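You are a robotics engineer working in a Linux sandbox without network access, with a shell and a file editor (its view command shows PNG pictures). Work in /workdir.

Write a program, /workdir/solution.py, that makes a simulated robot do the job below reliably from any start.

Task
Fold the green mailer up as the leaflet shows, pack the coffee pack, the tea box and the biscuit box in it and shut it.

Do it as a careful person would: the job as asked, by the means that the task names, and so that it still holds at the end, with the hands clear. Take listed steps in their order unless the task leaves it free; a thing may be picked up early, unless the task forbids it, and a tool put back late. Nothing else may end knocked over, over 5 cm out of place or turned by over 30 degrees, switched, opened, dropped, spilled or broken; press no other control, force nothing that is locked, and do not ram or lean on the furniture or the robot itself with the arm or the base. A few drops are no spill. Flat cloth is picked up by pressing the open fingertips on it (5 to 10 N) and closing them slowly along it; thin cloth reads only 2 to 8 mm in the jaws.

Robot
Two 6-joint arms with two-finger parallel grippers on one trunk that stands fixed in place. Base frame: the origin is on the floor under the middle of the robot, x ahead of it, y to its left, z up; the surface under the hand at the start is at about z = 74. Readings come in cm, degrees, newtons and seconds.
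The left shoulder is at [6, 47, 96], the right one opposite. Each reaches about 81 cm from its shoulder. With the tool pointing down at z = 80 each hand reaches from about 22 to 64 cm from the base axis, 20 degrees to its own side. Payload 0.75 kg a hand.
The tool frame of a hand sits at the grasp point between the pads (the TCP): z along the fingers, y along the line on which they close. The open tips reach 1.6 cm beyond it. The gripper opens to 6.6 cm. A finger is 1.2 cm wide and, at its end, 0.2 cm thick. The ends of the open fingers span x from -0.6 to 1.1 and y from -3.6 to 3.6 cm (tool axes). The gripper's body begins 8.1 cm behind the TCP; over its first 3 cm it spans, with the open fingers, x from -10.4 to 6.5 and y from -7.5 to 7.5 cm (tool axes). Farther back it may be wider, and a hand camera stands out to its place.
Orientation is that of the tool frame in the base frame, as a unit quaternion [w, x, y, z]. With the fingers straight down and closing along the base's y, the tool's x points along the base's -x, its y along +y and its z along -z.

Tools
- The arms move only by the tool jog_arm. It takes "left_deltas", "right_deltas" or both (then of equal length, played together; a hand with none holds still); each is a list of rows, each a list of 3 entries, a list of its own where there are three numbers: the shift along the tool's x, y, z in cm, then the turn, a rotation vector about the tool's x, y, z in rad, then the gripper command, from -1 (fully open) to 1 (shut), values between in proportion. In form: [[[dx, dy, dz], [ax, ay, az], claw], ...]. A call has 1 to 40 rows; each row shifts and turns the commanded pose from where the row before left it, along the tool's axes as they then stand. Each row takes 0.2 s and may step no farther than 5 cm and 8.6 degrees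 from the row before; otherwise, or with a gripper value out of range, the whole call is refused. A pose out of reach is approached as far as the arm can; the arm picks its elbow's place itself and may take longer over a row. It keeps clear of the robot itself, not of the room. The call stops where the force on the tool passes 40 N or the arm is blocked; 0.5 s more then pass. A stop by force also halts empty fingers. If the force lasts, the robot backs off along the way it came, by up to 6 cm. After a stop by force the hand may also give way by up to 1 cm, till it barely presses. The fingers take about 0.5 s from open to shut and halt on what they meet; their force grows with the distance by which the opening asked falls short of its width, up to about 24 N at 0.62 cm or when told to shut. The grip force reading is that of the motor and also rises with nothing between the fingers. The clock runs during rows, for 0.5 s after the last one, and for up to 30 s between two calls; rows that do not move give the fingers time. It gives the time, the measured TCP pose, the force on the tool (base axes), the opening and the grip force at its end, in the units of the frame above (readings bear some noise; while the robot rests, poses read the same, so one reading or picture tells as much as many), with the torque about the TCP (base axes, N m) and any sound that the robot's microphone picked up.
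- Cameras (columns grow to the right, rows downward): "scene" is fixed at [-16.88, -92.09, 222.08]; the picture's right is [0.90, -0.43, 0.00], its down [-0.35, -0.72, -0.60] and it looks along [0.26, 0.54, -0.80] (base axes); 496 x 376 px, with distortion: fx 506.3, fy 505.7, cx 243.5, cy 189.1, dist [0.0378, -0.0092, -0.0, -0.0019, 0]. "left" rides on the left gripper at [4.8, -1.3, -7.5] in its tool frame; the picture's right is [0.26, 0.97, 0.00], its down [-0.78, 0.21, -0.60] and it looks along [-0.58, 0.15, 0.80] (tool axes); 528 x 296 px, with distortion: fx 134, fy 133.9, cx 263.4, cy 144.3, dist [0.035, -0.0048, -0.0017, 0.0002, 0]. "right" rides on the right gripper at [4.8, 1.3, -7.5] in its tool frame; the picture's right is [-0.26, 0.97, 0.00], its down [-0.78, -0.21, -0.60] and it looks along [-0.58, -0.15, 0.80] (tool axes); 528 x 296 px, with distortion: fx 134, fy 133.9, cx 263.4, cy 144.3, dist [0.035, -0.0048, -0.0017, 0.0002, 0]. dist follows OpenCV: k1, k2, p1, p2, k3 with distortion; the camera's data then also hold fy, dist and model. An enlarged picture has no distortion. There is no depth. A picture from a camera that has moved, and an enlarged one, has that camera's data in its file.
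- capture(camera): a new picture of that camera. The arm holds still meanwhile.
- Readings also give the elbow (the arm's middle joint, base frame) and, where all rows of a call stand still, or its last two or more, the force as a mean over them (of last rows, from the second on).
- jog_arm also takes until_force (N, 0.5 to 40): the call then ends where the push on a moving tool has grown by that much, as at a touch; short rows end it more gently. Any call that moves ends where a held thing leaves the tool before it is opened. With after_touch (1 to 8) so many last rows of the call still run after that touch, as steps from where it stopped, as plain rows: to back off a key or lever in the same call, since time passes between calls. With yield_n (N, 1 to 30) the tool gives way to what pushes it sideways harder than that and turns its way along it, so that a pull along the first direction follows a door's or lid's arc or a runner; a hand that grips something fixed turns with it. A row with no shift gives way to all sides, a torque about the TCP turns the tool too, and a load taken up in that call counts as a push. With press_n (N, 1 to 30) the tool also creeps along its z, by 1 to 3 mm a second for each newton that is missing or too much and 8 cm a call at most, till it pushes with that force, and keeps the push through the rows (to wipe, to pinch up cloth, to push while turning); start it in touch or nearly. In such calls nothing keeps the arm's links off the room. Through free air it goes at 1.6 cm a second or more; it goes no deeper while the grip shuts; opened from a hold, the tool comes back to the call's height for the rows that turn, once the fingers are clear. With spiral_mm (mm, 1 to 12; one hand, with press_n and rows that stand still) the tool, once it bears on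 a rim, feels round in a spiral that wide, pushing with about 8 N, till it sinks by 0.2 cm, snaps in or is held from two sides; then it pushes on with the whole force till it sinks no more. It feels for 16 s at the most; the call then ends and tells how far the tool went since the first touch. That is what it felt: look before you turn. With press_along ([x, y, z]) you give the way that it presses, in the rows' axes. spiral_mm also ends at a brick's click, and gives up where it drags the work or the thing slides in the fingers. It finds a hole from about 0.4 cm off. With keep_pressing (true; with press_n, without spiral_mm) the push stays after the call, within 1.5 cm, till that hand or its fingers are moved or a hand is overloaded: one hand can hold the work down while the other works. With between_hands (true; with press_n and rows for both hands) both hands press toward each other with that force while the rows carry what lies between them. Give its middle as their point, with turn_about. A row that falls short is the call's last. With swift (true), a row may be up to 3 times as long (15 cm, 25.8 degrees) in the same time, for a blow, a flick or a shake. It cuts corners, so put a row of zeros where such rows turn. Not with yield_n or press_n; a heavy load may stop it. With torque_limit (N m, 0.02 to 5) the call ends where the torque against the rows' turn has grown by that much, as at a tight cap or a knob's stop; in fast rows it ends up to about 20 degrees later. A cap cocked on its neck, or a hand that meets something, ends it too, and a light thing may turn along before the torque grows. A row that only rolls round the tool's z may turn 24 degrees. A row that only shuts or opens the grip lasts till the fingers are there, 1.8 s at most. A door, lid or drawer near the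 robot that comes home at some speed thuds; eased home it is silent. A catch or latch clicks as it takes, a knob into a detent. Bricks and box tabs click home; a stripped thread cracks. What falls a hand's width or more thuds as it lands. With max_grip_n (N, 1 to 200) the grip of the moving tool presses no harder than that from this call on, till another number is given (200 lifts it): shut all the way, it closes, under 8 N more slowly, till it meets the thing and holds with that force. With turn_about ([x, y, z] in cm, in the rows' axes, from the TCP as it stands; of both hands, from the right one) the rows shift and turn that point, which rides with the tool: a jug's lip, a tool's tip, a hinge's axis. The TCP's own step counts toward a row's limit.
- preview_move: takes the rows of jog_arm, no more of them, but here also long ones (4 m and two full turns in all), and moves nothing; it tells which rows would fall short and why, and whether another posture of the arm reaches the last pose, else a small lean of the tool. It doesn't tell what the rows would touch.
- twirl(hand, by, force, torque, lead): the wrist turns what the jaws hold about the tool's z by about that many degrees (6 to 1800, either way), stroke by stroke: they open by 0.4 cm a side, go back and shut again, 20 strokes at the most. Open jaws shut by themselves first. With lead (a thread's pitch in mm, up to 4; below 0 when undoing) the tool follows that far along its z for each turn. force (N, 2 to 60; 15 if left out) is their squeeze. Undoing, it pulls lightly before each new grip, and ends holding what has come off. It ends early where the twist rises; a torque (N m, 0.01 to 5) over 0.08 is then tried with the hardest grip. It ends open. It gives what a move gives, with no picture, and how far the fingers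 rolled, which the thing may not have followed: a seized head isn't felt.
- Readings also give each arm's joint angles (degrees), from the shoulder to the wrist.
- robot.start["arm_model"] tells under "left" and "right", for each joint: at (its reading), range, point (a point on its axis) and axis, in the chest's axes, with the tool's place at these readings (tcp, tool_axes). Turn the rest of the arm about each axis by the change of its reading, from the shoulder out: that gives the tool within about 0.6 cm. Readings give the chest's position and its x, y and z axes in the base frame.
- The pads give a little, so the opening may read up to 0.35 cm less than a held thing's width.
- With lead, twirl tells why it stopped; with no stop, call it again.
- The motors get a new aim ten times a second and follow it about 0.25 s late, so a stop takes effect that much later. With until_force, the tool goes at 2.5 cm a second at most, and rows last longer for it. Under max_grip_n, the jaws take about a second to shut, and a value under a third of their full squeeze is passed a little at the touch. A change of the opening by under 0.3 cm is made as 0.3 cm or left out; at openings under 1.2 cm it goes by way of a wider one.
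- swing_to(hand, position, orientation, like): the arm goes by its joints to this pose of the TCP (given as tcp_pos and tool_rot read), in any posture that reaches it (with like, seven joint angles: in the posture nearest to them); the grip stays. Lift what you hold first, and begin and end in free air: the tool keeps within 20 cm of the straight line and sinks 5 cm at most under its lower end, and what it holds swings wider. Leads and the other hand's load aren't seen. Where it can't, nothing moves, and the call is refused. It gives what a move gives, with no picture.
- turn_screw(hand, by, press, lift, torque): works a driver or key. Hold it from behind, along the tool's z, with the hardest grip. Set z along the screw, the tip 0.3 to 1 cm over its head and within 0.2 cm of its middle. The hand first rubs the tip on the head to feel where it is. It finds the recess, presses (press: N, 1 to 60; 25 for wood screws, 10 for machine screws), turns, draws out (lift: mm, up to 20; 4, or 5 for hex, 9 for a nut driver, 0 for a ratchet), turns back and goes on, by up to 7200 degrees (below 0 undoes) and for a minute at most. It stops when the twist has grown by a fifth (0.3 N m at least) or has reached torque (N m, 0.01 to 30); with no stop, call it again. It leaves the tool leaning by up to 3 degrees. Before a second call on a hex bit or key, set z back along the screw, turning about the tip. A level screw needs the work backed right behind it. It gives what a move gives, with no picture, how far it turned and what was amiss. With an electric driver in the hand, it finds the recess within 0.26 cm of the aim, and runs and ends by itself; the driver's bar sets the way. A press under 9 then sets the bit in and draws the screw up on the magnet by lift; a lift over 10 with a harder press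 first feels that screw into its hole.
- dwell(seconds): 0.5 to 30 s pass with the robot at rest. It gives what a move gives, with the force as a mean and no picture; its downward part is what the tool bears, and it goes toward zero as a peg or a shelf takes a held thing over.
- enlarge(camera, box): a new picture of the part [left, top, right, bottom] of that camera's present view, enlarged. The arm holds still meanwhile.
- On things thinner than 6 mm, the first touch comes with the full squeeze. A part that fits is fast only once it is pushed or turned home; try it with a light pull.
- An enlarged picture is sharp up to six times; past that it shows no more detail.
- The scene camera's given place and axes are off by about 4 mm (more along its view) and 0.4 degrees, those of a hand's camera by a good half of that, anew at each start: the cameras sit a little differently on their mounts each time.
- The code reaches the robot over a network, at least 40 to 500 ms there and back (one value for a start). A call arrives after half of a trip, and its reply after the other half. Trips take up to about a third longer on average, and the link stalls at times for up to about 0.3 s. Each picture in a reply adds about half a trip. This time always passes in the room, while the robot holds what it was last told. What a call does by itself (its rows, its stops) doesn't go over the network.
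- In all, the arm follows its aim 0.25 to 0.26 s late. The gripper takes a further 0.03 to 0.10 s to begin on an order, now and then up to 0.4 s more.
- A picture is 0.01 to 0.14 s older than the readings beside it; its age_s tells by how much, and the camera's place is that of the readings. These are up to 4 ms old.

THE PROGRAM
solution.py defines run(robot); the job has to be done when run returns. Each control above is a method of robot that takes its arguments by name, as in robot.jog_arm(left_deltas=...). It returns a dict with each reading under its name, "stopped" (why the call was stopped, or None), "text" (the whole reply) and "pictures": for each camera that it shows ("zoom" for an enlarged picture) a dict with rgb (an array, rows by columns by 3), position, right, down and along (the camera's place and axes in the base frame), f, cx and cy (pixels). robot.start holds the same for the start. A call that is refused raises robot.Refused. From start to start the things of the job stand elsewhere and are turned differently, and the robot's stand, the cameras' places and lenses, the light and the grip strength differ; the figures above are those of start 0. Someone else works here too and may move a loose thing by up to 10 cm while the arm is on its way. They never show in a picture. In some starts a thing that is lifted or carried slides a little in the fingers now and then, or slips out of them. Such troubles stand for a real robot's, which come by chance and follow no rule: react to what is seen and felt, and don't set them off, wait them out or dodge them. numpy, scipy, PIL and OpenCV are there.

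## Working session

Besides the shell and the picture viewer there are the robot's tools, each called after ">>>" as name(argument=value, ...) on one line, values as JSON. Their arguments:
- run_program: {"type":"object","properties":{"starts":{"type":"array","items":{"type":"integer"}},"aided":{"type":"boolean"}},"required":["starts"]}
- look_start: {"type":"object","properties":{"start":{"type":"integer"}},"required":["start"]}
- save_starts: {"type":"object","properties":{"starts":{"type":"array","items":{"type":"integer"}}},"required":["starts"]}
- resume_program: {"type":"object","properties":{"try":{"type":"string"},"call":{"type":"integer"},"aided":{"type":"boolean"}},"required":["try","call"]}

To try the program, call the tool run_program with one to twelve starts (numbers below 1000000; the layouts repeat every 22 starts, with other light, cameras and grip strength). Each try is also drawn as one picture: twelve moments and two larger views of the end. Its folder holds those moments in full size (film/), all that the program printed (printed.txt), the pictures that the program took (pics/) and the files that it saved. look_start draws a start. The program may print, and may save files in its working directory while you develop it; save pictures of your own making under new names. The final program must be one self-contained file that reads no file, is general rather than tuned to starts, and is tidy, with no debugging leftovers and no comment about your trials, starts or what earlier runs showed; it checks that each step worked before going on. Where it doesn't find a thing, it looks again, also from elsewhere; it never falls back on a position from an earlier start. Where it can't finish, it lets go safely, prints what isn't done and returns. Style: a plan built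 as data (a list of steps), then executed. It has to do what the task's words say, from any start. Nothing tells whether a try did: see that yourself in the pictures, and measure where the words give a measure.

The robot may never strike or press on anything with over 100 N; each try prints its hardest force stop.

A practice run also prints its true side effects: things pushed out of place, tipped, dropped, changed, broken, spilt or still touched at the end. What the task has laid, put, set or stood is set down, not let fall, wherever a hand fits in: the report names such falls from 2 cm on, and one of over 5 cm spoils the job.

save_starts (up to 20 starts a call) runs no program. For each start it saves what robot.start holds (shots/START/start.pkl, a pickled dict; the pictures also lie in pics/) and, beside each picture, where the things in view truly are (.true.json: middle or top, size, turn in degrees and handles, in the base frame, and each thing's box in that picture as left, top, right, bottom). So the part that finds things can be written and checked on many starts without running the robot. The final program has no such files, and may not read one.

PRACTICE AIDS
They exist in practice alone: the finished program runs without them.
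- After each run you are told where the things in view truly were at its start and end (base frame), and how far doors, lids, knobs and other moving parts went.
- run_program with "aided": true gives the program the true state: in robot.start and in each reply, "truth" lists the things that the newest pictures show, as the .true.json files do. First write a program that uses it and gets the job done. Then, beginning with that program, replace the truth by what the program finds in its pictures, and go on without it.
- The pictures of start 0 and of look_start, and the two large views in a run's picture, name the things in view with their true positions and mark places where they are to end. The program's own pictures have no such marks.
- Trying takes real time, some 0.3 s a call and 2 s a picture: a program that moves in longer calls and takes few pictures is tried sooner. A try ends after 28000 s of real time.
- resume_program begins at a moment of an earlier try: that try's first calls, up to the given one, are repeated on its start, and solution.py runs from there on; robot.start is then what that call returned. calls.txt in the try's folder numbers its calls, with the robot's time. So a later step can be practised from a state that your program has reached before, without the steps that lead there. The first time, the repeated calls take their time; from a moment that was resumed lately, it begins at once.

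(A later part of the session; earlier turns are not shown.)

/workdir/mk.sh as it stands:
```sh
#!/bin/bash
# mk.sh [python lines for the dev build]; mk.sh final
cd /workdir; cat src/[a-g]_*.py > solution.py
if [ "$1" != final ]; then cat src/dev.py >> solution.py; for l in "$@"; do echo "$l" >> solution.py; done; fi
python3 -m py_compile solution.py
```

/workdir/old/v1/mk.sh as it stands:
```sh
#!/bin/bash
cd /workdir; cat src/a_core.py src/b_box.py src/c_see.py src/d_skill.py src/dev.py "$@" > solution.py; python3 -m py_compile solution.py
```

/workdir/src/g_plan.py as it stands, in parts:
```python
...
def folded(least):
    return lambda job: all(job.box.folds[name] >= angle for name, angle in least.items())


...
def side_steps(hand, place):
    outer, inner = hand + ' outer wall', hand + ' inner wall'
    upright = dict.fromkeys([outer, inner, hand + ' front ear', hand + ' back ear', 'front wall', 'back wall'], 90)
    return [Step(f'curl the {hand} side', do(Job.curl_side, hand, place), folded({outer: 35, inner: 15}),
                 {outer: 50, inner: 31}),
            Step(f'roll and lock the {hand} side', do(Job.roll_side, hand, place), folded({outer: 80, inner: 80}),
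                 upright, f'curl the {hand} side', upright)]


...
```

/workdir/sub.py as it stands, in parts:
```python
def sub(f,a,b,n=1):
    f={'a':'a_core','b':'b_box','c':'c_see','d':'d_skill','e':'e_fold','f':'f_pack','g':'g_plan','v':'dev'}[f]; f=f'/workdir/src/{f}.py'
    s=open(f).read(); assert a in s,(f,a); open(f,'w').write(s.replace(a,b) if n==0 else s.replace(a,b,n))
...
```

```bash
cd /workdir && cat src/dev.py ev.py lk.py gd.py env.py sub.py dry.py
```

```text
import pickle, os, traceback, time
np.set_printoptions(precision=2,suppress=True,linewidth=200)
_log=open('log.txt','w')
def print(*a):
    _log.write(' '.join(str(v) for v in a).replace("'",'')+'\n'); _log.flush()
ABBR={'green mailer '+k:k for k in PANELS}
for _s in HANDS: ABBR[f'green mailer {_s} lid wing']=_s+' wing'
ABBR['green mailer tuck flap']='flap'
def short(n): return ''.join(w[0] for w in n.split()).upper() if ' ' in n else n.upper()
class DEV: n=0; truth={}; fresh=set(); off=np.zeros(3); resume=None; stop=None; said={}; t0=time.time(); pics=0; verbose=0; job=None
def note_truth(r):
    for t in r.get('truth') or []: DEV.truth[t['name']]=t; DEV.fresh.add(t['name'])
_call=Rig.call
def call(s,name,**a):
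    DEV.n+=1; r=_call(s,name,**a); note_truth(r); DEV.pics+=name in('capture','enlarge')
    extra=[l for l in r['text'].split('\n') if not l.startswith(('time:','left_','right_','chest','stop')) and 'joints allow' not in l]
    if r.get('stopped'): print('   STOP',DEV.n,r['stopped'][:80])
    if extra and name in('jog_arm','swing_to','dwell'): print('   TEXT',DEV.n,str(extra)[:200])
    if name=='jog_arm' and not r.get('stopped') and DEV.job and DEV.job.box:
        for h in HANDS:
            if h+'_deltas' in a:
                d=s.pose(h).p-s.target(h).p
                if np.linalg.norm(d)>(0 if DEV.verbose else 1.0): print(f'   off #{DEV.n}',h[0],'tip',DEV.job.box.local(s.tip(h)),'d',d@DEV.job.box.R,'F',(vec(*r[h+'_ft_force'])@DEV.job.box.R).round(),'gap',s.gap(h))
    if getattr(DEV,'spy',0) and name in('jog_arm','dwell','swing_to'):
        n=DEV.n; call(s,'capture',camera='scene'); T=true_folds(); S=DEV.__dict__.get('spied',{}); DEV.spied=S
        o=' '.join(f'{short(k)}={v:.0f}' for k,v in T.items() if abs(v-S.get(k,0))>=2); S.update({k:v for k,v in T.items() if abs(v-S.get(k,0))>=2})
        hs=[h for h in HANDS if h+'_deltas' in a]; B=DEV.job.box; t=DEV.truth['green mailer']
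        print(f'    #{n}',name[:3],*[f"{h[0]} {B.local(s.tip(h)).round(1)} d{((s.pose(h).p-s.target(h).p)@B.R).round(1)} F{(vec(*r[h+'_ft_force'])@B.R).round()} g{s.gap(h)}" for h in hs],'|',o,'M',(true_place()+DEV.off-B.place).round(1),t['tilt'] or '')
    return r
Rig.call=call
_vinit=View.__init__
def vinit(s,*a): _vinit(s,*a); s.n=DEV.n; s.pic={k:a[0].get(k) for k in ('rgb','f','cx','cy','position','right','down','along','fy','dist') if k in a[0]}
View.__init__=vinit
class Pk(pickle.Pickler):
    def persistent_id(s,o):
        if isinstance(o,type) and globals().get(o.__name__) is o: return o.__name__
        if o is getattr(DEV,'robot',DEV): return '#robot'
class Unpk(pickle.Unpickler):
    def persistent_load(s,k): return getattr(DEV,'robot',None) if k=='#robot' else globals()[k]
def dump(o,f):
    with open(f,'wb') as fh: Pk(fh).dump(o)
def load(f): return Unpk(open(f,'rb')).load()
def true_folds():
    T={ABBR[n]:t['now'] for n,t in DEV.truth.items() if 'now' in t and n in ABBR}
    for h in HANDS: T[h+' inner wall']=(T.get(h+' inner wall',0)+T.pop(h+' wall top',0))/2
    return T
def true_place(name='green mailer'):
    t=DEV.truth[name]; return vec(*t['centre'][:2],t['yaw']+90)
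def meta(views): return [(v.n,v.arm and v.arm.name,v.camera,v.pic,v.q) for v in views]
_fit=fit_mailer
_look=Cell.look
def look(s,*a):
    DEV.fresh=set(); DEV.looking=(s.holder,s.box,s.seen); _look(s,*a)
Cell.look=look
def fit_mailer(views,expected,before,fixed):
    T=true_folds(); fresh={ABBR.get(n) for n in DEV.fresh}; o=''
    if getattr(DEV,'cheat',0): m=Mailer(true_place()+DEV.off,{n:T[n] if n in fresh and n not in fixed else expected.folds[n] for n in FOLDS})
    else: m=_fit(views,expected,before,fixed)
    L=[round(likeness([v],m),2) for v in views]
    for n in FOLDS:
        a,b=m.folds[n],T.get(n,0) if DEV.truth else m.folds[n]
        if abs(b-DEV.said.get(n,0))>4 or abs(a-b)>5 and n in fresh:
            o+=f" {short(n)}={a:.0f}"+((f"/{b:.0f}"*int(abs(a-b)>2) if n in fresh else f"/({b:.0f})")+'!'*int(abs(a-b)>10 and n in fresh) if DEV.truth else ''); DEV.said[n]=b
    e=f" err {(m.place-true_place()-DEV.off+180)%360-180}"*(not getattr(DEV,'cheat',0))+(f" TILT {DEV.truth['green mailer']['tilt']}" if DEV.truth['green mailer']['tilt'] else '') if DEV.truth else ''
    print(f'   look #{DEV.n}',m.place.round(1),e,[float(l) for l in L],o)
    dump(dict(step=DEV.step,holder=DEV.job.holder,goods=[(g.name,g.place,g.base) for g in DEV.job.goods.values()],views=meta(views),expected=(expected.place,expected.folds),before=(before.place,before.folds),seen=(DEV.job.seen.place,DEV.job.seen.folds),fixed=set(fixed),fit=(m.place,m.folds),truth=(true_place()+DEV.off,T,fresh) if DEV.truth else None),f'look_{DEV.n:03}.pkl')
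    return m
_cal=calibrate
def calibrate(arms,views,blank):
    m=_cal(arms,views,blank)
    if DEV.truth: DEV.off=(m.place-true_place()+180)%360-180
    print('   cal',blank.place,m.place,'off',DEV.off,np.sort([likeness([v],m) for v in views])[[0,1,3,10]],[arms[h].errors[:6] for h in HANDS]); return m
_like=likeness
_rec=Cell.recognise
def recognise(s,name,views,near=None):
    g=_rec(s,name,views,near); e=''
    if g and name in DEV.truth:
        e=g.place-true_place(name)-DEV.off; e[2]=(e[2]+90)%180-90; e=f"err {e}"+(f" TILT {DEV.truth[name]['tilt']}" if DEV.truth[name]['tilt'] else '')
    print(f'   good #{DEV.n}',name[:3],len(views),g and (g.place.round(1) if not g.base else f'in {s.box.local(g.origin)[:2]} {(g.place[2]-s.box.place[2]+90)%180-90:.0f}'),g and round(likeness(views,g),2),e,'SIDE'*int(bool(g and g.size[1]<4)))
    dump(dict(name=name,views=meta(views),near=near,box=(s.box.place,s.box.folds),locked=set(s.locked),truth=true_place(name)+DEV.off if name in DEV.truth else None),f'good_{DEV.n:03}_{name[:3]}.pkl')
    return g
Cell.recognise=recognise
_route=Cell.route
def route(s,hand,end,grip):
    r=_route(s,hand,end,grip); st=s.rig.goal[hand]
    c=[s.clearance(hand,q,grip) for a,b in zip([st]+r,r) for q in np.linspace(a,b,int(np.abs(b-a).max()/4)+2)]
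    if min(c)<min(1.5,c[0]-.4,c[-1]-.4) or DEV.verbose>1: print(f'   route #{DEV.n}',hand,len(r),f'{c[0]:.1f} {min(c):.1f} {c[-1]:.1f}',end.round())
    return r
Cell.route=route
_perform=perform
class Halt(Exception): pass
def perform(job,step):
    DEV.step=step.name
    DEV.spy=any(step.name.startswith(n) for n in getattr(DEV,'watch',()))
    if DEV.stop and step.name.startswith(DEV.stop): raise Halt
    now,job.rig.now=job.rig.now,None
    dump((job,step.name,{k:getattr(DEV,k) for k in('n','truth','off','said')}),f'state_{DEV.n:03}.pkl'); job.rig.now=now
    print(f"[{DEV.n}] {step.name}  t={now['time']:.0f}"); _perform(job,step)
def run(robot):
    DEV.robot=robot; plan=make_plan()
    try:
        if DEV.resume:
            job,name,d=load(DEV.resume); job.rig.now=robot.start
            for k,v in d.items(): setattr(DEV,k,v)
            plan=plan[[s.name for s in plan].index(getattr(DEV,'first',name)):]
            plan=[s._replace(needs=s.needs if s.needs in [t.name for t in plan] else None) for s in plan]
        else: job=Job(robot)
        DEV.job=job; note_truth(robot.start)
        undone=execute(job,plan)
        attempt('clearing the hands',job.unclamp,lambda:job.park(*HANDS))
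        print('UNDONE',undone[0].name) if undone else print('ALL DONE')
        job.close_up()
    except Halt: pass
    except Exception: print(traceback.format_exc()[-1200:])
    print(f'calls {DEV.n} pics {DEV.pics} real {time.time()-DEV.t0:.0f} cpu {time.process_time():.0f}')
# ev.py run [looks] : refits recorded looks
exec(open('/workdir/env.py').read())
from multiprocessing import Pool
def conv(F):
    F=dict(F)
    for h in HANDS:
        if h+' wall top' in F: F[h+' inner wall']=(F.get(h+' inner wall',0)+F.pop(h+' wall top'))/2
    return {k:F.get(k,0) for k in FOLDS}
def one(f):
    d=load(f); V=views_of(d['views']); t=time.time(); P,T,fresh=d['truth']; T=conv(T)
    E,B=(Mailer(d[k][0],conv(d[k][1])) for k in ('expected','before'))
    m=_fit(V,E,B,d['fixed']); o=''
    for n in FOLDS:
        a,b=m.folds[n],T[n]
        if abs(a-b)>4 and n not in d['fixed']: o+=f" {short(n)}={a:.0f}/"+(f"{b:.0f}"+'!'*int(abs(a-b)>10) if n in fresh else f"({b:.0f})")
    e=(m.place-P+180)%360-180
    return f"{f.split('/')[-2][:3]} {f[-7:-4]} {d.get('step','')[:22]:22} {e[0]:5.2f} {e[1]:5.2f} {e[2]:4.1f} L {likeness(V,m):.2f} {o}"+(' <<<' if np.abs(e[:2]).max()>.4 else '')
if __name__=='__main__':
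    F=[]
    for r in sys.argv[1].split(','):
        F+=[f for f in sorted(glob.glob(f'/workdir/runs/{r}*/look_*.pkl')) if len(sys.argv)<3 or str(int(f[-7:-4])) in sys.argv[2:]]
    with Pool(2) as p:
        for l in p.imap(one,F): print(l)
# lk.py run n1 n2 ... : the views of these looks, with the fit drawn in
exec(open('/workdir/env.py').read())
R=glob.glob(f'/workdir/runs/{sys.argv[1]}*')[0]; ims=[]; cols=0
for n in sys.argv[2:]:
    raw=n.endswith('r'); zoom=n.endswith('z'); n=n.rstrip('rz')
    d=load(f'{R}/look_{int(n):03}.pkl'); V=views_of(d['views'])[-3:]
    if zoom: V=V[-1:]
    for v in V:
        ims.append(draw(v,[] if raw or zoom else [(Mailer(*d['fit']),(255,0,0))],(400 if not zoom else 480)/v.rgb.shape[0]))
    cols=max(cols,len(V))
sheet(ims,cols if cols>1 else 3)
exec(open('/workdir/env.py').read())
R=glob.glob(f'/workdir/runs/{sys.argv[1]}*')[0]; ims=[]
for n in sys.argv[2:]:
    d=load(glob.glob(f'{R}/good_{int(n):03}_*.pkl')[0])
    for v in views_of(d['views'])[:1]:
        G=[(Good(d['name'],d['truth'],0.3*(abs(d['truth'][1])<12)),(0,0,255))] if d['truth'] is not None else []
        ims+=[draw(v,G,1.5)[:330,100:700],draw(v,G,1.5,classes(v))[:330,100:700]]
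sheet(ims,2)
import sys,glob,json
exec(''.join(open(f).read() for f in sorted(glob.glob('/workdir/src/[a-g]_*.py'))+['/workdir/src/dev.py']).replace("_log=open('log.txt','w')","_log=sys.stdout"))
from PIL import Image

def views_of(m):
    out=[]
    for n,arm,cam,pic,q in m:
        v=View(pic); v.camera=cam; v.hand=arm; v.n=n; v.q=q; out.append(v)
    return out
COL={'mailer':(0,200,0),'tea box':(255,255,0),'biscuit box':(255,0,0),'coffee pack':(130,60,0),'bare':(200,200,200),'cut':(255,0,255)}
def classes(v):
    im=np.zeros(v.rgb.shape,np.uint8)
    for k,c in COL.items(): im[v.shows[k]>0.3]=c
    return im
def draw(v,things,scale=2,base=None):
    im=cv2.resize(np.uint8(np.clip(v.rgb,0,255)) if base is None else base,None,fx=scale,fy=scale,interpolation=cv2.INTER_CUBIC if base is None else cv2.INTER_NEAREST)
    for t,c in things:
        if isinstance(t,Good):
            C=t.corners(); segs=[(C[i],C[j]) for i in range(8) for j in range(i) if bin(i^j).count('1')==1]
        else: segs=[(a,b) for f in t.faces() for a,b in zip(f,np.roll(f,-1,0))]
        for a,b in segs:
            P=np.linspace(a,b,6); P=P[(P-v.camera[0])@v.camera[1][:,2]>1]
            if len(P)>1: cv2.polylines(im,[np.int32(np.clip((v.project(P)+.5)*scale-.5,-1e4,1e4)*16)],False,c,1,cv2.LINE_AA,4)
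    return im
def sheet(ims,cols,f='/workdir/v/a.png'):
    h=max(i.shape[0] for i in ims); w=max(i.shape[1] for i in ims); S=np.zeros((h*((len(ims)+cols-1)//cols),w*cols,3),np.uint8)
    for k,i in enumerate(ims): S[k//cols*h:k//cols*h+i.shape[0],k%cols*w:k%cols*w+i.shape[1]]=i
    Image.fromarray(S).save(f)
from builtins import print
def sub(f,a,b,n=1):
    f={'a':'a_core','b':'b_box','c':'c_see','d':'d_skill','e':'e_fold','f':'f_pack','g':'g_plan','v':'dev'}[f]; f=f'/workdir/src/{f}.py'
    s=open(f).read(); assert a in s,(f,a); open(f,'w').write(s.replace(a,b) if n==0 else s.replace(a,b,n))
def between(f,a,b,new):
    f={'a':'a_core','b':'b_box','c':'c_see','d':'d_skill','e':'e_fold','f':'f_pack','g':'g_plan','v':'dev'}[f]; f=f'/workdir/src/{f}.py'
    s=open(f).read(); i=s.index(a); j=s.index(b,i+1) if b else len(s); open(f,'w').write(s[:i]+new+s[j:])
exec(open('/workdir/env.py').read())
dump=lambda *a:None
class Fake:
    Refused=KeyError
    def __init__(s,n):
        s.start=pickle.load(open(f'/workdir/shots/{n}/start.pkl','rb')); s.start.pop('truth',None); s.T={}
        for f in glob.glob(f'/workdir/shots/{n}/pics/*.true.json'):
            for t in json.load(open(f))['things']: s.T[t['name']]=t
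def fcall(s,name,**a):
    DEV.n+=1; s.now=dict(s.now)
    if name=='swing_to': s.goal[a['hand']]=np.delete(a['like'],2)
    for h in HANDS:
        s.now[h+'_joint angles']=np.insert(s.goal[h],2,0); s.now[h+'_grip_width']=max(jaw_gap(s.grip[h]),5)
    s.now['stopped']=None; return s.now
Rig.call=fcall
_row=Rig.row
def row(s,hand,goal,grip,push):
    q0=s.goal[hand]; r=_row(s,hand,goal,grip,push); a=s.arms[hand]
    W=STAT.setdefault(CUR[0],dict(clamp=0,jump=0,q5=99,lim=99,room=99,other=99))
    W['clamp']+=np.linalg.norm(r[0])>4.9 or np.linalg.norm(r[1])>np.radians(8.45); W['jump']=max(W['jump'],np.abs(goal-q0).max())
    W['q5']=min(W['q5'],abs(goal[4]) if not getattr(s,'free',0) else 99); W['lim']=min(W['lim'],np.minimum(goal-a.LOW,a.HIGH-goal).min())
    p=arm_points(a,goal,grip); W['room']=min(W['room'],room_distance(p[p[:,2]>TABLE+3]).min())
    o=OTHER[hand]
    if not getattr(s,'two',0): W['other']=min(W['other'],cdist(p,arm_points(s.arms[o],s.goal[o],s.grip[o])).min())
    return r
Rig.row=row
_play=Rig.play
def play(s,tracks,**k):
    s.two=len(tracks)>1
    if s.two:
        W=STAT.setdefault(CUR[0],dict(clamp=0,jump=0,q5=99,lim=99,room=99,other=99))
        for a,b in zip(tracks['left'],tracks['right']): W['other']=min(W['other'],cdist(arm_points(s.arms['left'],*a[:2]),arm_points(s.arms['right'],*b[:2])).min())
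    _play(s,tracks,**k)
Rig.play=play
_steer=Rig.steer
def steer(s,*a,**k):
    s.free=1; _steer(s,*a,**k); s.free=0
Rig.steer=steer
def survey(s):
    T=s.rig.robot.T; P=lambda n:vec(*T[n]['centre'][:2],T[n]['yaw']+90)
    for h in HANDS: s.rig.swing(h,s.rig.solve(h,lookout(h)))
    s.box=s.seen=Mailer(P('green mailer')); s.goods={n:Good(n,P(n)) for n in SIZES}
def look(s,perhaps=None):
    for h in HANDS:
        if h!=s.holder: [s.travel(h,s.vantage(h,*st)) for st in VANTAGES[0]]
    s.seen=s.box
Job.survey=survey; Cell.look=look; Cell.approach=Cell.travel
Cell.picture=lambda s,h:None; Cell.recognise=lambda *a:None
def inspect(s,hand,name,over):
    s.travel(hand,over)
    if CUR[0].startswith('push the'):
        g=s.goods[name]; u,v,_=s.box.local(g.origin); s.goods[name]=g.at(np.r_[s.box.point(u,np.sign(v)*(8.6-g.size[1]/2),0)[:2],g.place[2]])
    return 1
Cell.inspect=inspect
CUR=['']
def perform(job,step):
    CUR[0]=step.name; n=DEV.n
    try: _perform(job,step)
    except Exception: print(step.name,traceback.format_exc()[-700:]); raise SystemExit
    W=STAT.get(step.name)
    if W and (ALL or W['q5']<20 or W['clamp'] or W['lim']<4 or W['room']<1 or W['other']<4): print(f'{step.name:32}',DEV.n-n,' '.join(f'{k} {v:.1f}' for k,v in W.items()))
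    if len(sys.argv)>2 and step.name.startswith('lay the'): print(DEV.n,{n[:3]:g.place.round() for n,g in job.goods.items()}); raise Halt
ALL=len(sys.argv)==2
for n in sys.argv[1:]:
    STAT={}; DEV.n=0; job=Job(Fake(int(n))); print('start',n)
    try: print([s.name for s in execute(job,make_plan())][:1],DEV.n)
    except Halt: pass
```

```bash
cd /workdir && python3 - <<'E'
from sub import *
sub('g','folded({outer: 80, inner: 80})','folded({outer: 80, inner: 68})')
E
./mk.sh
```

```text
(no output)
```

>>> run_program(starts=[5,0,1], aided=true)

```text
start 5: the program ran to its end; ended at 2070 s after 848 calls; force stops 7, the hardest at 45 N; side effects: none; picture: runs/064_start5/film.png
truly, at the start (base frame, cm): green mailer middle [28.8, 5.4, 74.1], turned -80.0 degrees; coffee pack middle [33.4, 35.1, 75.6], turned -163.0 degrees; green mailer inside top [29.2, 5.5, 74.3], turned -80.0 degrees; tea box middle [45.6, 30.5, 75.5], turned -164.0 degrees; biscuit box middle [27.5, -37.1, 75.3], turned -123.0 degrees; green mailer right outer wall middle [31.1, -7.9, 74.1], turned to 0.0 degrees (shut 90.0, open 0.0); green mailer right back ear middle [40.0, -5.6, 74.1], turned to 0.0 degrees (shut 90.0, open 0.0); green mailer right wall top middle [31.7, -11.3, 74.1], turned to 0.0 degrees (shut 90.0, open 0.0); green mailer right inner wall middle [32.3, -14.7, 74.1], turned to 0.0 degrees (shut 90.0, open 0.0); green mailer right front ear middle [22.0, -8.7, 74.1], turned to -0.0 degrees (shut 90.0, open 0.0); green mailer back wall middle [38.0, 7.0, 74.1], turned to -0.0 degrees (shut 90.0, open 0.0); green mailer right lid wing middle [49.1, -2.8, 74.1], turned to 0.0 degrees (shut 90.0, open 0.0); green mailer front wall middle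 [19.7, 3.9, 74.1], turned to 0.0 degrees (shut 90.0, open 0.0); green mailer left back ear middle [35.7, 19.5, 74.1], turned to 0.0 degrees (shut 90.0, open 0.0); green mailer lid middle [47.0, 8.5, 74.1], turned to -0.0 degrees (shut 90.0, open 0.0); green mailer left inner wall middle [25.4, 25.5, 74.1], turned to 0.0 degrees (shut 90.0, open 0.0)
truly, at the end (base frame, cm): green mailer middle [31.0, 1.5, 74.1], turned -97.0 degrees; green mailer left wall top middle [32.3, 11.5, 80.4], turned to 93.4 degrees (shut 90.0, open 0.0); green mailer left lid wing middle [31.7, 10.8, 80.4], turned to 88.5 degrees (shut 90.0, open 0.0); green mailer right wall top middle [29.8, -8.4, 80.4], turned to 93.6 degrees (shut 90.0, open 0.0); green mailer right lid wing middle [29.4, -7.6, 80.4], turned to 88.5 degrees (shut 90.0, open 0.0); green mailer left outer wall middle [32.3, 11.8, 77.3], turned to 89.6 degrees (shut 90.0, open 0.0); green mailer left inner wall middle [32.2, 11.1, 77.3], turned to 85.9 degrees (shut 90.0, open 0.0)
truly, parts that move: green mailer right outer wall turns from 90 (shut) to 0 (open) degrees: 0 at the start, 0 to 90.4 on the way, 89.6 at the end; green mailer right back ear turns from 90 (shut) to 0 (open) degrees: 0 at the start, -75.1 to 146 on the way, 89.6 at the end; green mailer right wall top turns from 90 (shut) to 0 (open) degrees: 0 at the start, -0.4 to 95.8 on the way, 93.6 at the end; green mailer right inner wall turns from 90 (shut) to 0 (open) degrees: 0 at the start, 0 to 110.3 on the way, 85.8 at the end; green mailer right front ear turns from 90 (shut) to 0 (open) degrees: -0 at the start, -0 to 154.6 on the way, 89.5 at the end; green mailer back wall turns from 90 (shut) to 0 (open) degrees: -0 at the start,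 -0.1 to 161.2 on the way, 90.8 at the end; green mailer right lid wing turns from 90 (shut) to 0 (open) degrees: 0 at the start, -8.3 to 91.2 on the way, 88.5 at the end; green mailer front wall turns from 90 (shut) to 0 (open) degrees: 0 at the start, 0 to 127.5 on the way, 89.1 at the end

start 0: the program ran to its end; ended at 486 s after 280 calls; force stops 0; side effects: none; picture: runs/064_start0/film.png
truly, at the start (base frame, cm): green mailer middle [29.9, 0.9, 74.1], turned -100.0 degrees; coffee pack middle [25.1, 29.6, 75.6], turned 113.0 degrees; green mailer inside top [30.3, 0.8, 74.3], turned -100.0 degrees; tea box middle [41.2, 30.8, 75.5], turned 127.0 degrees; biscuit box middle [28.6, -34.8, 75.3], turned 3.0 degrees; green mailer right back ear middle [36.6, -13.3, 74.1], turned to 0.0 degrees (shut 90.0, open 0.0); green mailer right lid wing middle [46.1, -13.8, 74.1], turned to 0.0 degrees (shut 90.0, open 0.0); green mailer right outer wall middle [27.5, -12.4, 74.1], turned to 0.0 degrees (shut 90.0, open 0.0); green mailer back wall middle [39.1, -0.8, 74.1], turned to -0.0 degrees (shut 90.0, open 0.0); green mailer right wall top middle [26.9, -15.9, 74.1], turned to 0.0 degrees (shut 90.0, open 0.0); green mailer lid middle [48.0, -2.4, 74.1], turned to -0.0 degrees (shut 90.0, open 0.0); green mailer right inner wall middle [26.3, -19.2, 74.1], turned to 0.0 degrees (shut 90.0, open 0.0); green mailer tuck flap middle [56.7, -4.0, 74.1], turned to -0.0 degrees (shut 90.0, open 0.0); green mailer left wall top middle [32.9, 17.6, 74.1], turned to 0.0 degrees (shut 90.0, open 0.0); green mailer left outer wall middle [32.3, 14.1, 74.1], turned to 0.0 degrees (shut 90.0, open 0.0); green mailer right front ear middle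 [18.6, -10.0, 74.1], turned to -0.0 degrees (shut 90.0, open 0.0)
truly, at the end (base frame, cm): green mailer middle [29.9, 0.9, 74.1], turned -100.0 degrees; coffee pack middle [25.1, 29.6, 75.6], turned 113.0 degrees; green mailer inside top [30.3, 0.8, 74.3], turned -100.0 degrees; tea box middle [41.9, 38.9, 75.5], turned 91.0 degrees; biscuit box middle [29.9, -39.1, 75.3], turned 90.0 degrees; green mailer left inner wall middle [33.5, 21.0, 74.1], turned to 0.0 degrees (shut 90.0, open 0.0); green mailer right inner wall middle [26.3, -19.2, 74.1], turned to 0.0 degrees (shut 90.0, open 0.0); green mailer left wall top middle [32.9, 17.6, 74.1], turned to 0.0 degrees (shut 90.0, open 0.0); green mailer right wall top middle [26.9, -15.9, 74.1], turned to 0.0 degrees (shut 90.0, open 0.0); green mailer left front ear middle [23.1, 15.0, 74.1], turned to -0.0 degrees (shut 90.0, open 0.0); green mailer left outer wall middle [32.3, 14.1, 74.1], turned to 0.0 degrees (shut 90.0, open 0.0)
truly, parts that move: green mailer right back ear turns from 90 (shut) to 0 (open) degrees: 0 at the start, 0 to 0 on the way, 0 at the end; green mailer right lid wing turns from 90 (shut) to 0 (open) degrees: 0 at the start, 0 to 0 on the way, 0 at the end; green mailer right outer wall turns from 90 (shut) to 0 (open) degrees: 0 at the start, 0 to 0 on the way, 0 at the end; green mailer back wall turns from 90 (shut) to 0 (open) degrees: -0 at the start, -0 to -0 on the way, -0 at the end; green mailer right wall top turns from 90 (shut) to 0 (open) degrees: 0 at the start, 0 to 0 on the way, 0 at the end; green mailer lid turns from 90 (shut) to 0 (open) degrees: -0 at the start, -0 to -0 on the way, -0 at the end; green mailer right inner wall turns from 90 (shut) to 0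 (open) degrees: 0 at the start, 0 to 0 on the way, 0 at the end; green mailer tuck flap turns from 90 (shut) to 0 (open) degrees: -0 at the start, -0 to -0 on the way, -0 at the end

start 1: the program ran to its end; ended at 1121 s after 454 calls; force stops 1, the hardest at 48 N; side effects: none; picture: runs/064_start1/film.png
truly, at the start (base frame, cm): green mailer middle [34.7, -2.2, 74.1], turned -111.0 degrees; coffee pack middle [42.4, 42.9, 75.6], turned -16.0 degrees; green mailer inside top [35.1, -2.3, 74.3], turned -111.0 degrees; tea box middle [48.9, 25.9, 75.5], turned -111.0 degrees; biscuit box middle [29.5, -35.9, 75.3], turned 163.0 degrees; green mailer left front ear middle [30.7, 13.0, 74.1], turned to -0.0 degrees (shut 90.0, open 0.0); green mailer left outer wall middle [39.6, 10.4, 74.1], turned to 0.0 degrees (shut 90.0, open 0.0); green mailer left wall top middle [40.8, 13.7, 74.1], turned to 0.0 degrees (shut 90.0, open 0.0); green mailer right outer wall middle [29.8, -14.8, 74.1], turned to 0.0 degrees (shut 90.0, open 0.0); green mailer left inner wall middle [42.1, 16.9, 74.1], turned to 0.0 degrees (shut 90.0, open 0.0); green mailer right back ear middle [38.6, -17.4, 74.1], turned to 0.0 degrees (shut 90.0, open 0.0); green mailer right wall top middle [28.5, -18.0, 74.1], turned to 0.0 degrees (shut 90.0, open 0.0); green mailer right inner wall middle [27.3, -21.2, 74.1], turned to 0.0 degrees (shut 90.0, open 0.0); green mailer back wall middle [43.4, -5.5, 74.1], turned to -0.0 degrees (shut 90.0, open 0.0); green mailer right front ear middle [21.5, -10.7, 74.1], turned to -0.0 degrees (shut 90.0, open 0.0); green mailer front wall middle [26.0, 1.2, 74.1], turned to 0.0 degrees (shut 90.0, open 0.0)
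truly, at the end (base frame, cm): green mailer middle [42.0, -2.6, 74.1], turned -102.0 degrees; coffee pack middle [42.4, 42.9, 75.6], turned -16.0 degrees; green mailer inside top [42.4, -2.6, 74.3], turned -102.0 degrees; tea box middle [30.1, 39.3, 75.5], turned -91.0 degrees; biscuit box middle [29.9, -39.1, 75.3], turned 89.0 degrees; green mailer right lid wing middle [45.5, -14.9, 86.6], turned to 25.3 degrees (shut 90.0, open 0.0); green mailer right inner wall middle [37.6, -22.5, 74.3], turned to 0.1 degrees (shut 90.0, open 0.0); green mailer right wall top middle [38.4, -19.1, 74.2], turned to 0.0 degrees (shut 90.0, open 0.0); green mailer right front ear middle [35.8, -11.4, 77.7], turned to 89.6 degrees (shut 90.0, open 0.0)
truly, parts that move: green mailer left front ear turns from 90 (shut) to 0 (open) degrees: -0 at the start, -0 to 154.1 on the way, 91.9 at the end; green mailer left outer wall turns from 90 (shut) to 0 (open) degrees: 0 at the start, -0.1 to 90.4 on the way, 51.5 at the end; green mailer left wall top turns from 90 (shut) to 0 (open) degrees: 0 at the start, -0.7 to 61.1 on the way, 32.1 at the end; green mailer right outer wall turns from 90 (shut) to 0 (open) degrees: 0 at the start, 0 to 1.2 on the way, 0.6 at the end; green mailer left inner wall turns from 90 (shut) to 0 (open) degrees: 0 at the start, 0 to 121.9 on the way, 72.5 at the end; green mailer right back ear turns from 90 (shut) to 0 (open) degrees: 0 at the start, -53.3 to 148.5 on the way, 86.8 at the end; green mailer right wall top turns from 90 (shut) to 0 (open) degrees: 0 at the start, -0.4 to 0.2 on the way, 0 at the end; green mailer right inner wall turns from 90 (shut) to 0 (open) degrees: 0 at the start, 0 to 0.4 on the way, 0.1 at the end
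```

```bash
cd /workdir && cut -c1-220 runs/064_start5/log.txt
```

```text
[0] find the blank and the goods  t=0
   cal [28.  6. 10.] [29.1   5.09  9.33] off [ 0.3  -0.31 -0.67] [0.98 0.98 0.98 0.99] [array([ 0.09,  0.22,  0.02,  1.07, -1.73, -1.93]), array([ 0.59,  0.64, -0.37, -3.32,  0.63,  1.49])]
   good #45 tea 5 [ 46.2  30.1 106. ] 0.93 err [ 0.35 -0.13  0.67] 
   good #45 bis 5 None None  
   good #50 bis 3 None None  
   good #55 bis 3 [ 27.2 -37.2 149. ] 0.91 err [-0.65  0.26  2.67] 
   good #55 cof 5 [ 34.  35. 110.] 0.86 err [0.3  0.21 3.67] 
[55] set the tea box aside  t=113
   good #60 tea 2 [ 46.1  30.1 286. ] 0.96 err [ 0.2  -0.13  0.67] 
   good #62 tea 1 [ 46.1  30.1 286. ] 1.0 err [ 0.2  -0.13  0.67] 
   good #73 tea 2 [46.3 39.4  0. ] 0.96 err [ 0.24 -0.09  0.67] 
[73] set the biscuit box aside  t=144
   good #78 bis 2 [ 27.5 -37.4 327.5] 0.97 err [-0.34  0.01  1.17] 
   good #80 bis 1 [ 27.5 -37.3 326.9] 0.96 err [-0.34  0.1   0.57] 
   good #91 bis 2 [ 30.4 -39.    0. ] 0.9 err [-0.2   0.01  0.67] 
[91] set the coffee pack aside  t=172
   good #96 cof 2 [ 34.   34.8 287.5] 0.95 err [ 0.3  -0.04  1.17] 
   good #98 cof 1 [ 34.   34.9 286. ] 0.97 err [ 0.3   0.11 -0.33] 
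   good #109 cof 2 [32.5 39.2  0. ] 0.9 err [0.46 0.06 0.67] 
[109] lay the blank straight  t=203
   look #125 [30.5 -0.  -4.9]  err [-0.03 -0.   -0.23] [0.99, 0.99, 1.0, 0.99, 0.99] 
[125] lift the right wing  t=230
   off #136 r tip [18.6  -8.89  4.92] d [-1.17  1.08 -0.3 ] F [ 0.  0. -3.] gap 6.57
   look #147 [30.6 -0.1 -4.6]  err [-0.07 -0.03  0.12] [0.99, 0.99, 1.0, 0.99, 0.99]  RW=5
[147] lift the right wing  t=272
   off #158 r tip [18.67 -9.31  4.43] d [-1.11  0.67 -0.79] F [-0. -2. -4.] gap 6.61
   look #169 [30.7 -0.2 -4.5]  err [-0.09 -0.07  0.16] [0.99, 0.99, 1.0, 0.99, 0.99]  RW=22
[169] raise the back wall  t=315
   look #202 [30.5 -0.3 -5.3]  err [-0.09 -0.07  0.38] [0.98, 0.96, 0.96, 0.96, 0.97]  BW=92/99 LID=10/-0 LBE=-42 RBE=-38/-42 RW=30/24
[202] push the blank outward  t=417
   look #218 [43.  -1.8 -1.1]  err [-0.11 -0.17  0.58] [0.98, 0.97, 0.99, 0.97, 0.98] 
[218] lift the front wall  t=446
   STOP 225 stopped in row 6 (left hand): the force on the tool passed its limit at 45 N (th
   off #227 r tip [-8.43  7.07  1.4 ] d [ 0.97 -0.43  0.08] F [-14.  -6.  -4.] gap 6.61
   off #228 r tip [-8.32  7.04  1.79] d [ 1.05 -0.45 -0.31] F [-12.  -1.  -5.] gap 6.61
   off #229 r tip [-8.21  7.02  2.44] d [ 1.   -0.47 -0.54] F [-11.   4.  -6.] gap 6.61
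   off #230 r tip [-4.97  5.57  4.25] d [ 3.49 -1.88 -0.49] F [-1. -1. -4.] gap 6.61
   look #243 [43.9 -1.7 -1.2]  err [-0.13 -0.17  0.52] [0.99, 0.97, 0.99, 0.97, 0.99]  BW=89
[243] lift the front wall  t=506
   off #254 r tip [-5.08  5.53  4.19] d [ 3.38 -1.92 -0.56] F [-1. -3. -3.] gap 6.61
   look #265 [44.  -1.8 -1.1]  err [-0.11 -0.07  0.61] [0.98, 0.97, 0.99, 0.97, 0.98] 
[265] lift the front wall  t=562
   STOP 272 stopped in row 7 (left hand): the force on the tool passed its limit at 44 N (th
   off #276 r tip [-8.28  7.13  2.67] d [ 0.92 -0.37 -0.31] F [-11.   6.  -5.] gap 6.61
   off #277 r tip [-5.07  5.48  4.48] d [ 3.38 -1.97 -0.27] F [-1. -3. -4.] gap 6.57
   look #290 [45.1 -1.8 -0.5]  err [-0.12 -0.14  0.21] [0.99, 0.97, 0.99, 0.98, 0.98] 
[290] lift the front wall  t=621
   STOP 301 stopped in row 2 (left hand): the force on the tool passed its limit at 44 N (th
   off #302 l tip [-1.52  9.57  0.71] d [-0.99 -0.42  0.36] F [-0.  4. 30.] gap 6.57
   off #302 r tip [-6.31  6.12  4.08] d [ 2.15 -1.35 -0.66] F [-1. -1. -4.] gap 6.57
   look #315 [45.4 -1.7 -0.5]  err [-0.12 -0.17  0.13] [0.99, 0.97, 0.99, 0.97, 0.98] 
[315] lift the front wall  t=680
   STOP 322 stopped in row 7 (left hand): the force on the tool passed its limit at 45 N (th
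   off #325 r tip [-8.25  7.02  2.1 ] d [ 1.12 -0.47 -0.  ] F [-14.  -3.  -4.] gap 6.61
   off #326 r tip [-8.06  7.03  2.8 ] d [ 1.15 -0.46 -0.18] F [-6. 14. -6.] gap 6.61
   off #327 r tip [-4.86  5.53  4.95] d [ 3.59 -1.93  0.21] F [-2. -5. -2.] gap 6.57
   look #340 [46.8 -1.9  0.7]  err [-0.11 -0.16  0.33] [0.99, 0.98, 1.0, 0.98, 0.96] 
[340] lift the front wall  t=738
   STOP 349 stopped in row 6 (left hand): the force on the tool passed its limit at 44 N (th
   off #351 r tip [-8.22  7.1   2.83] d [ 0.99 -0.4  -0.15] F [-6. 13. -4.] gap 6.61
   off #352 r tip [-7.58  6.55  3.73] d [ 0.91 -0.93 -0.99] F [-10.  -1.  -5.] gap 6.61
   look #365 [48.2 -2.1  2.4]  err [-0.16 -0.15  0.08] [0.99, 0.98, 0.99, 0.98, 0.94]  FW=7
[365] raise the front wall  t=797
   off #371 r tip [-1.75  3.75  4.43] d [-0.92  0.93  0.26] F [-12. -10.   3.] gap 3.34
   look #383 [48.5 -2.2  2.7]  err [-0.11 -0.11  0.34] [0.99, 0.97, 0.99, 0.98, 0.93]  FW=77/75
[383] fold the right back ear in  t=856
   look #395 [42.1 -1.6 11.9]  err [-0.14 -0.13  0.59] [0.99, 0.98, 0.97]  FW=92/89
   look #404 [42.  -1.6 12. ]  err [-0.15 -0.11  0.63] [0.98, 0.99, 0.96]  BW=82 RBE=86
[404] fold the right front ear in  t=915
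   look #413 [42.  -1.6 12. ]  err [-0.07 -0.07  0.72] [0.98, 0.99, 0.96]  RFE=93
[413] fold the left back ear in  t=951
   look #428 [ 41.7  -2.7 -12.2]  err [-0.17 -0.16  0.45] [0.98, 0.98, 0.97] 
   look #437 [ 41.7  -2.7 -12.3]  err [-0.09 -0.07  0.33] [0.98, 0.98, 0.97]  LBE=92
[437] fold the left front ear in  t=1016
   look #446 [ 41.7  -2.7 -12.4]  err [-0.11 -0.08  0.3 ] [0.99, 0.98, 0.96]  LFE=92 RBE=92/86
[446] curl the left side  t=1053
   look #462 [ 41.6  -2.9 -12.7]  err [-0.25 -0.09  0.02] [0.98, 0.96, 0.95]  BW=76/83 LID=10/-0 LOW=51/(50) LIW=32 RBE=95/86 RW=30/23
[462] roll and lock the left side  t=1092
   TEXT 468 [heard: click, click]
   look #481 [ 41.7  -2.8 -12.5]  err [-0.23 -0.12  0.22] [0.98, 0.97, 0.97]  BW=86/88 LOW=89/(90) LIW=91 RBE=95/86
[481] lean the lid back  t=1138
   look #490 [ 41.8  -2.8 -12.6]  err [-0.11 -0.09  0.03] [0.97, 0.97, 0.94]  LID=-32/(-29) RBE=94/86
[490] curl the right side  t=1172
   look #505 [41.9 -1.5 11.5]  err [-0.04 -0.07  0.13] [0.96, 0.97, 0.93] 
   look #521 [42.  -1.4 12.9]  err [-0.1  -0.16  0.55] [0.95, 0.97, 0.93]  RIW=15/22
[521] curl the right side  t=1244
   look #531 [42.  -1.3 12.5]  err [-0.09 -0.09  0.2 ] [0.95, 0.96, 0.92]  ROW=51/(90) RIW=34/32
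[531] roll and lock the right side  t=1272
   TEXT 543 [heard: click, click]
   look #550 [42.  -1.4 12.9]  err [-0.06 -0.22  0.56] [0.96, 0.98, 0.92]  RIW=90
[550] set the tray straight  t=1314
   look #558 [40.   0.6 -0. ]  err [-0.07 -0.18  0.63] [0.97, 0.97, 0.94] 
   look #571 [40.3  0.3 -0.3]  err [-0.   -0.17  0.36] [0.98, 0.97, 0.96, 0.97, 0.93] 
[571] pack the tea box  t=1351
   good #576 tea 2 [ 46.4  39.5 179.1] 0.97 err [ 0.33 -0.03 -0.23] 
   good #578 tea 1 [ 46.3  39.5 180.3] 0.92 err [ 0.24 -0.03  0.97] 
   good #589 tea 1 in [0.4  3.94] -0 0.97 err [ 0.02 -0.13 -0.14] 
[589] push the tea box to its wall  t=1387
   good #597 tea 1 in [0.53 6.28] 0 0.99 err [ 0.07 -0.09  1.46] 
[597] pack the biscuit box  t=1406
   good #601 bis 2 [ 30.3 -39.  180. ] 0.75 err [-0.26  0.01  0.67] 
   good #603 bis 1 [ 30.2 -39.  180. ] 0.99 err [-0.35  0.01  0.67] 
   good #614 bis 1 in [ 0.15 -3.56] 1 0.98 err [-0.17 -0.13  1.56] 
[614] push the biscuit box to its wall  t=1439
   good #622 bis 1 in [ 0.22 -6.05] 0 1.0 err [-0.21 -0.02 -0.34] 
[622] pack the coffee pack  t=1458
   good #626 cof 2 [ 32.3  39.2 176. ] 0.81 err [ 0.31  0.06 -3.33] 
   good #628 cof 1 [ 32.2  39.5 175. ] 0.9 err [ 0.22  0.34 -4.33] 
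   good #639 cof 1 in [0.54 0.52] 2 0.98 err [-0.06 -0.15  0.36] 
[639] crease the flap  t=1493
   look #650 [40.2  0.4 -0.5]  err [-0.05 -0.12  0.13] [0.98, 0.96, 0.91] 
   look #672 [40.2  0.3 -0.8]  err [-0.08 -0.07 -0.14] [0.98, 0.96, 0.97, 0.96, 0.94]  FLAP=56
[672] fold the wings in  t=1570
   TEXT 673 ["left hand out of reach, approached as far as the arm can: row 16 (row 16: the arm cant take that pose from this posture; short by 1.1 cm and 3.0 degrees)"]
   off #673 l tip [27.49 39.67 18.19] d [14.61 21.08  0.64] F [-8.  1.  1.] gap 6.61
   look #701 [51.4  0.1 -0.2]  err [-0.23 -0.2   0.47] [0.97, 0.93, 0.98, 0.96, 0.97]  LID=38 LW=82/87 RW=86
[701] draw the box near  t=1660
   look #717 [37.4 -2.9 -6.1]  err [-0.18 -0.09  0.53] [0.97, 0.92, 0.98, 0.96, 0.97] 
[717] tuck the flap in  t=1701
   look #734 [36.  -2.1 -9. ]  err [-0.26 -0.1   0.64] [0.99, 0.97, 0.99, 0.96, 0.96]  LID=51 FLAP=61/66
[734] tuck the flap in  t=1738
   look #751 [ 34.9  -1.6 -11.6]  err [-0.25 -0.05  0.04] [0.98, 0.94, 0.99, 0.96, 0.95]  LID=62 FLAP=103
[751] press the lid shut  t=1775
   off #755 l tip [-2.39 -0.16  9.82] d [ 1.38 -0.1   3.08] F [ 0.  6. 37.] gap 0.0
   look #766 [34.  -1.2 -9.4]  err [-0.16 -0.05  0.26] [0.98, 0.96, 0.98, 0.95, 0.95]  LID=69
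[766] press the lid shut  t=1827
   off #770 l tip [-2.51 -0.31  9.95] d [ 1.27 -0.24  3.21] F [-3. 11. 34.] gap 0.0
   look #781 [33.2 -0.7 -6.9]  err [-0.13 -0.02  0.77] [0.98, 0.96, 0.99, 0.96, 0.95] 
[781] press the lid shut  t=1879
   off #785 l tip [-2.46 -0.43  9.87] d [ 1.33 -0.36  3.13] F [ 1.  6. 37.] gap 0.0
   look #796 [32.3 -0.3 -6.5]  err [-0.2  -0.02  0.21] [0.98, 0.95, 0.99, 0.95, 0.95] 
[796] press the lid shut  t=1930
   STOP 800 stopped in row 18 (left hand): the force on the tool passed its limit at 41 N (t
press the lid shut: an arm was stopped: stopped in row 18 (left hand): the force on the tool passed its limit at 41 N (the readings are from after the stop); the commanded pose is now the measured one
   look #813 [32.2  0.2 -7.1]  err [-0.22 -0.02  0.54] [0.98, 0.96, 0.98, 0.94, 0.95] 
[813] press the lid shut  t=1969
   STOP 817 stopped in row 16 (left hand): the force on the tool passed its limit at 40 N (t
press the lid shut: an arm was stopped: stopped in row 16 (left hand): the force on the tool passed its limit at 40 N (the readings are from after the stop); the commanded pose is now the measured one
   look #830 [32.1  0.7 -8. ]  err [-0.16 -0.04  0.67] [0.98, 0.95, 0.98, 0.95, 0.95] 
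[830] press the lid shut  t=2008
   off #834 l tip [-2.46 -0.53  9.88] d [ 1.31 -0.46  3.14] F [ 0.  8. 39.] gap 0.0
   look #845 [31.2  1.2 -7.4]  err [-0.14  0.01  0.24] [0.98, 0.96, 0.96, 0.95, 0.95] 
UNDONE press the lid shut
calls 848 pics 256 real 1785 cpu 296
```

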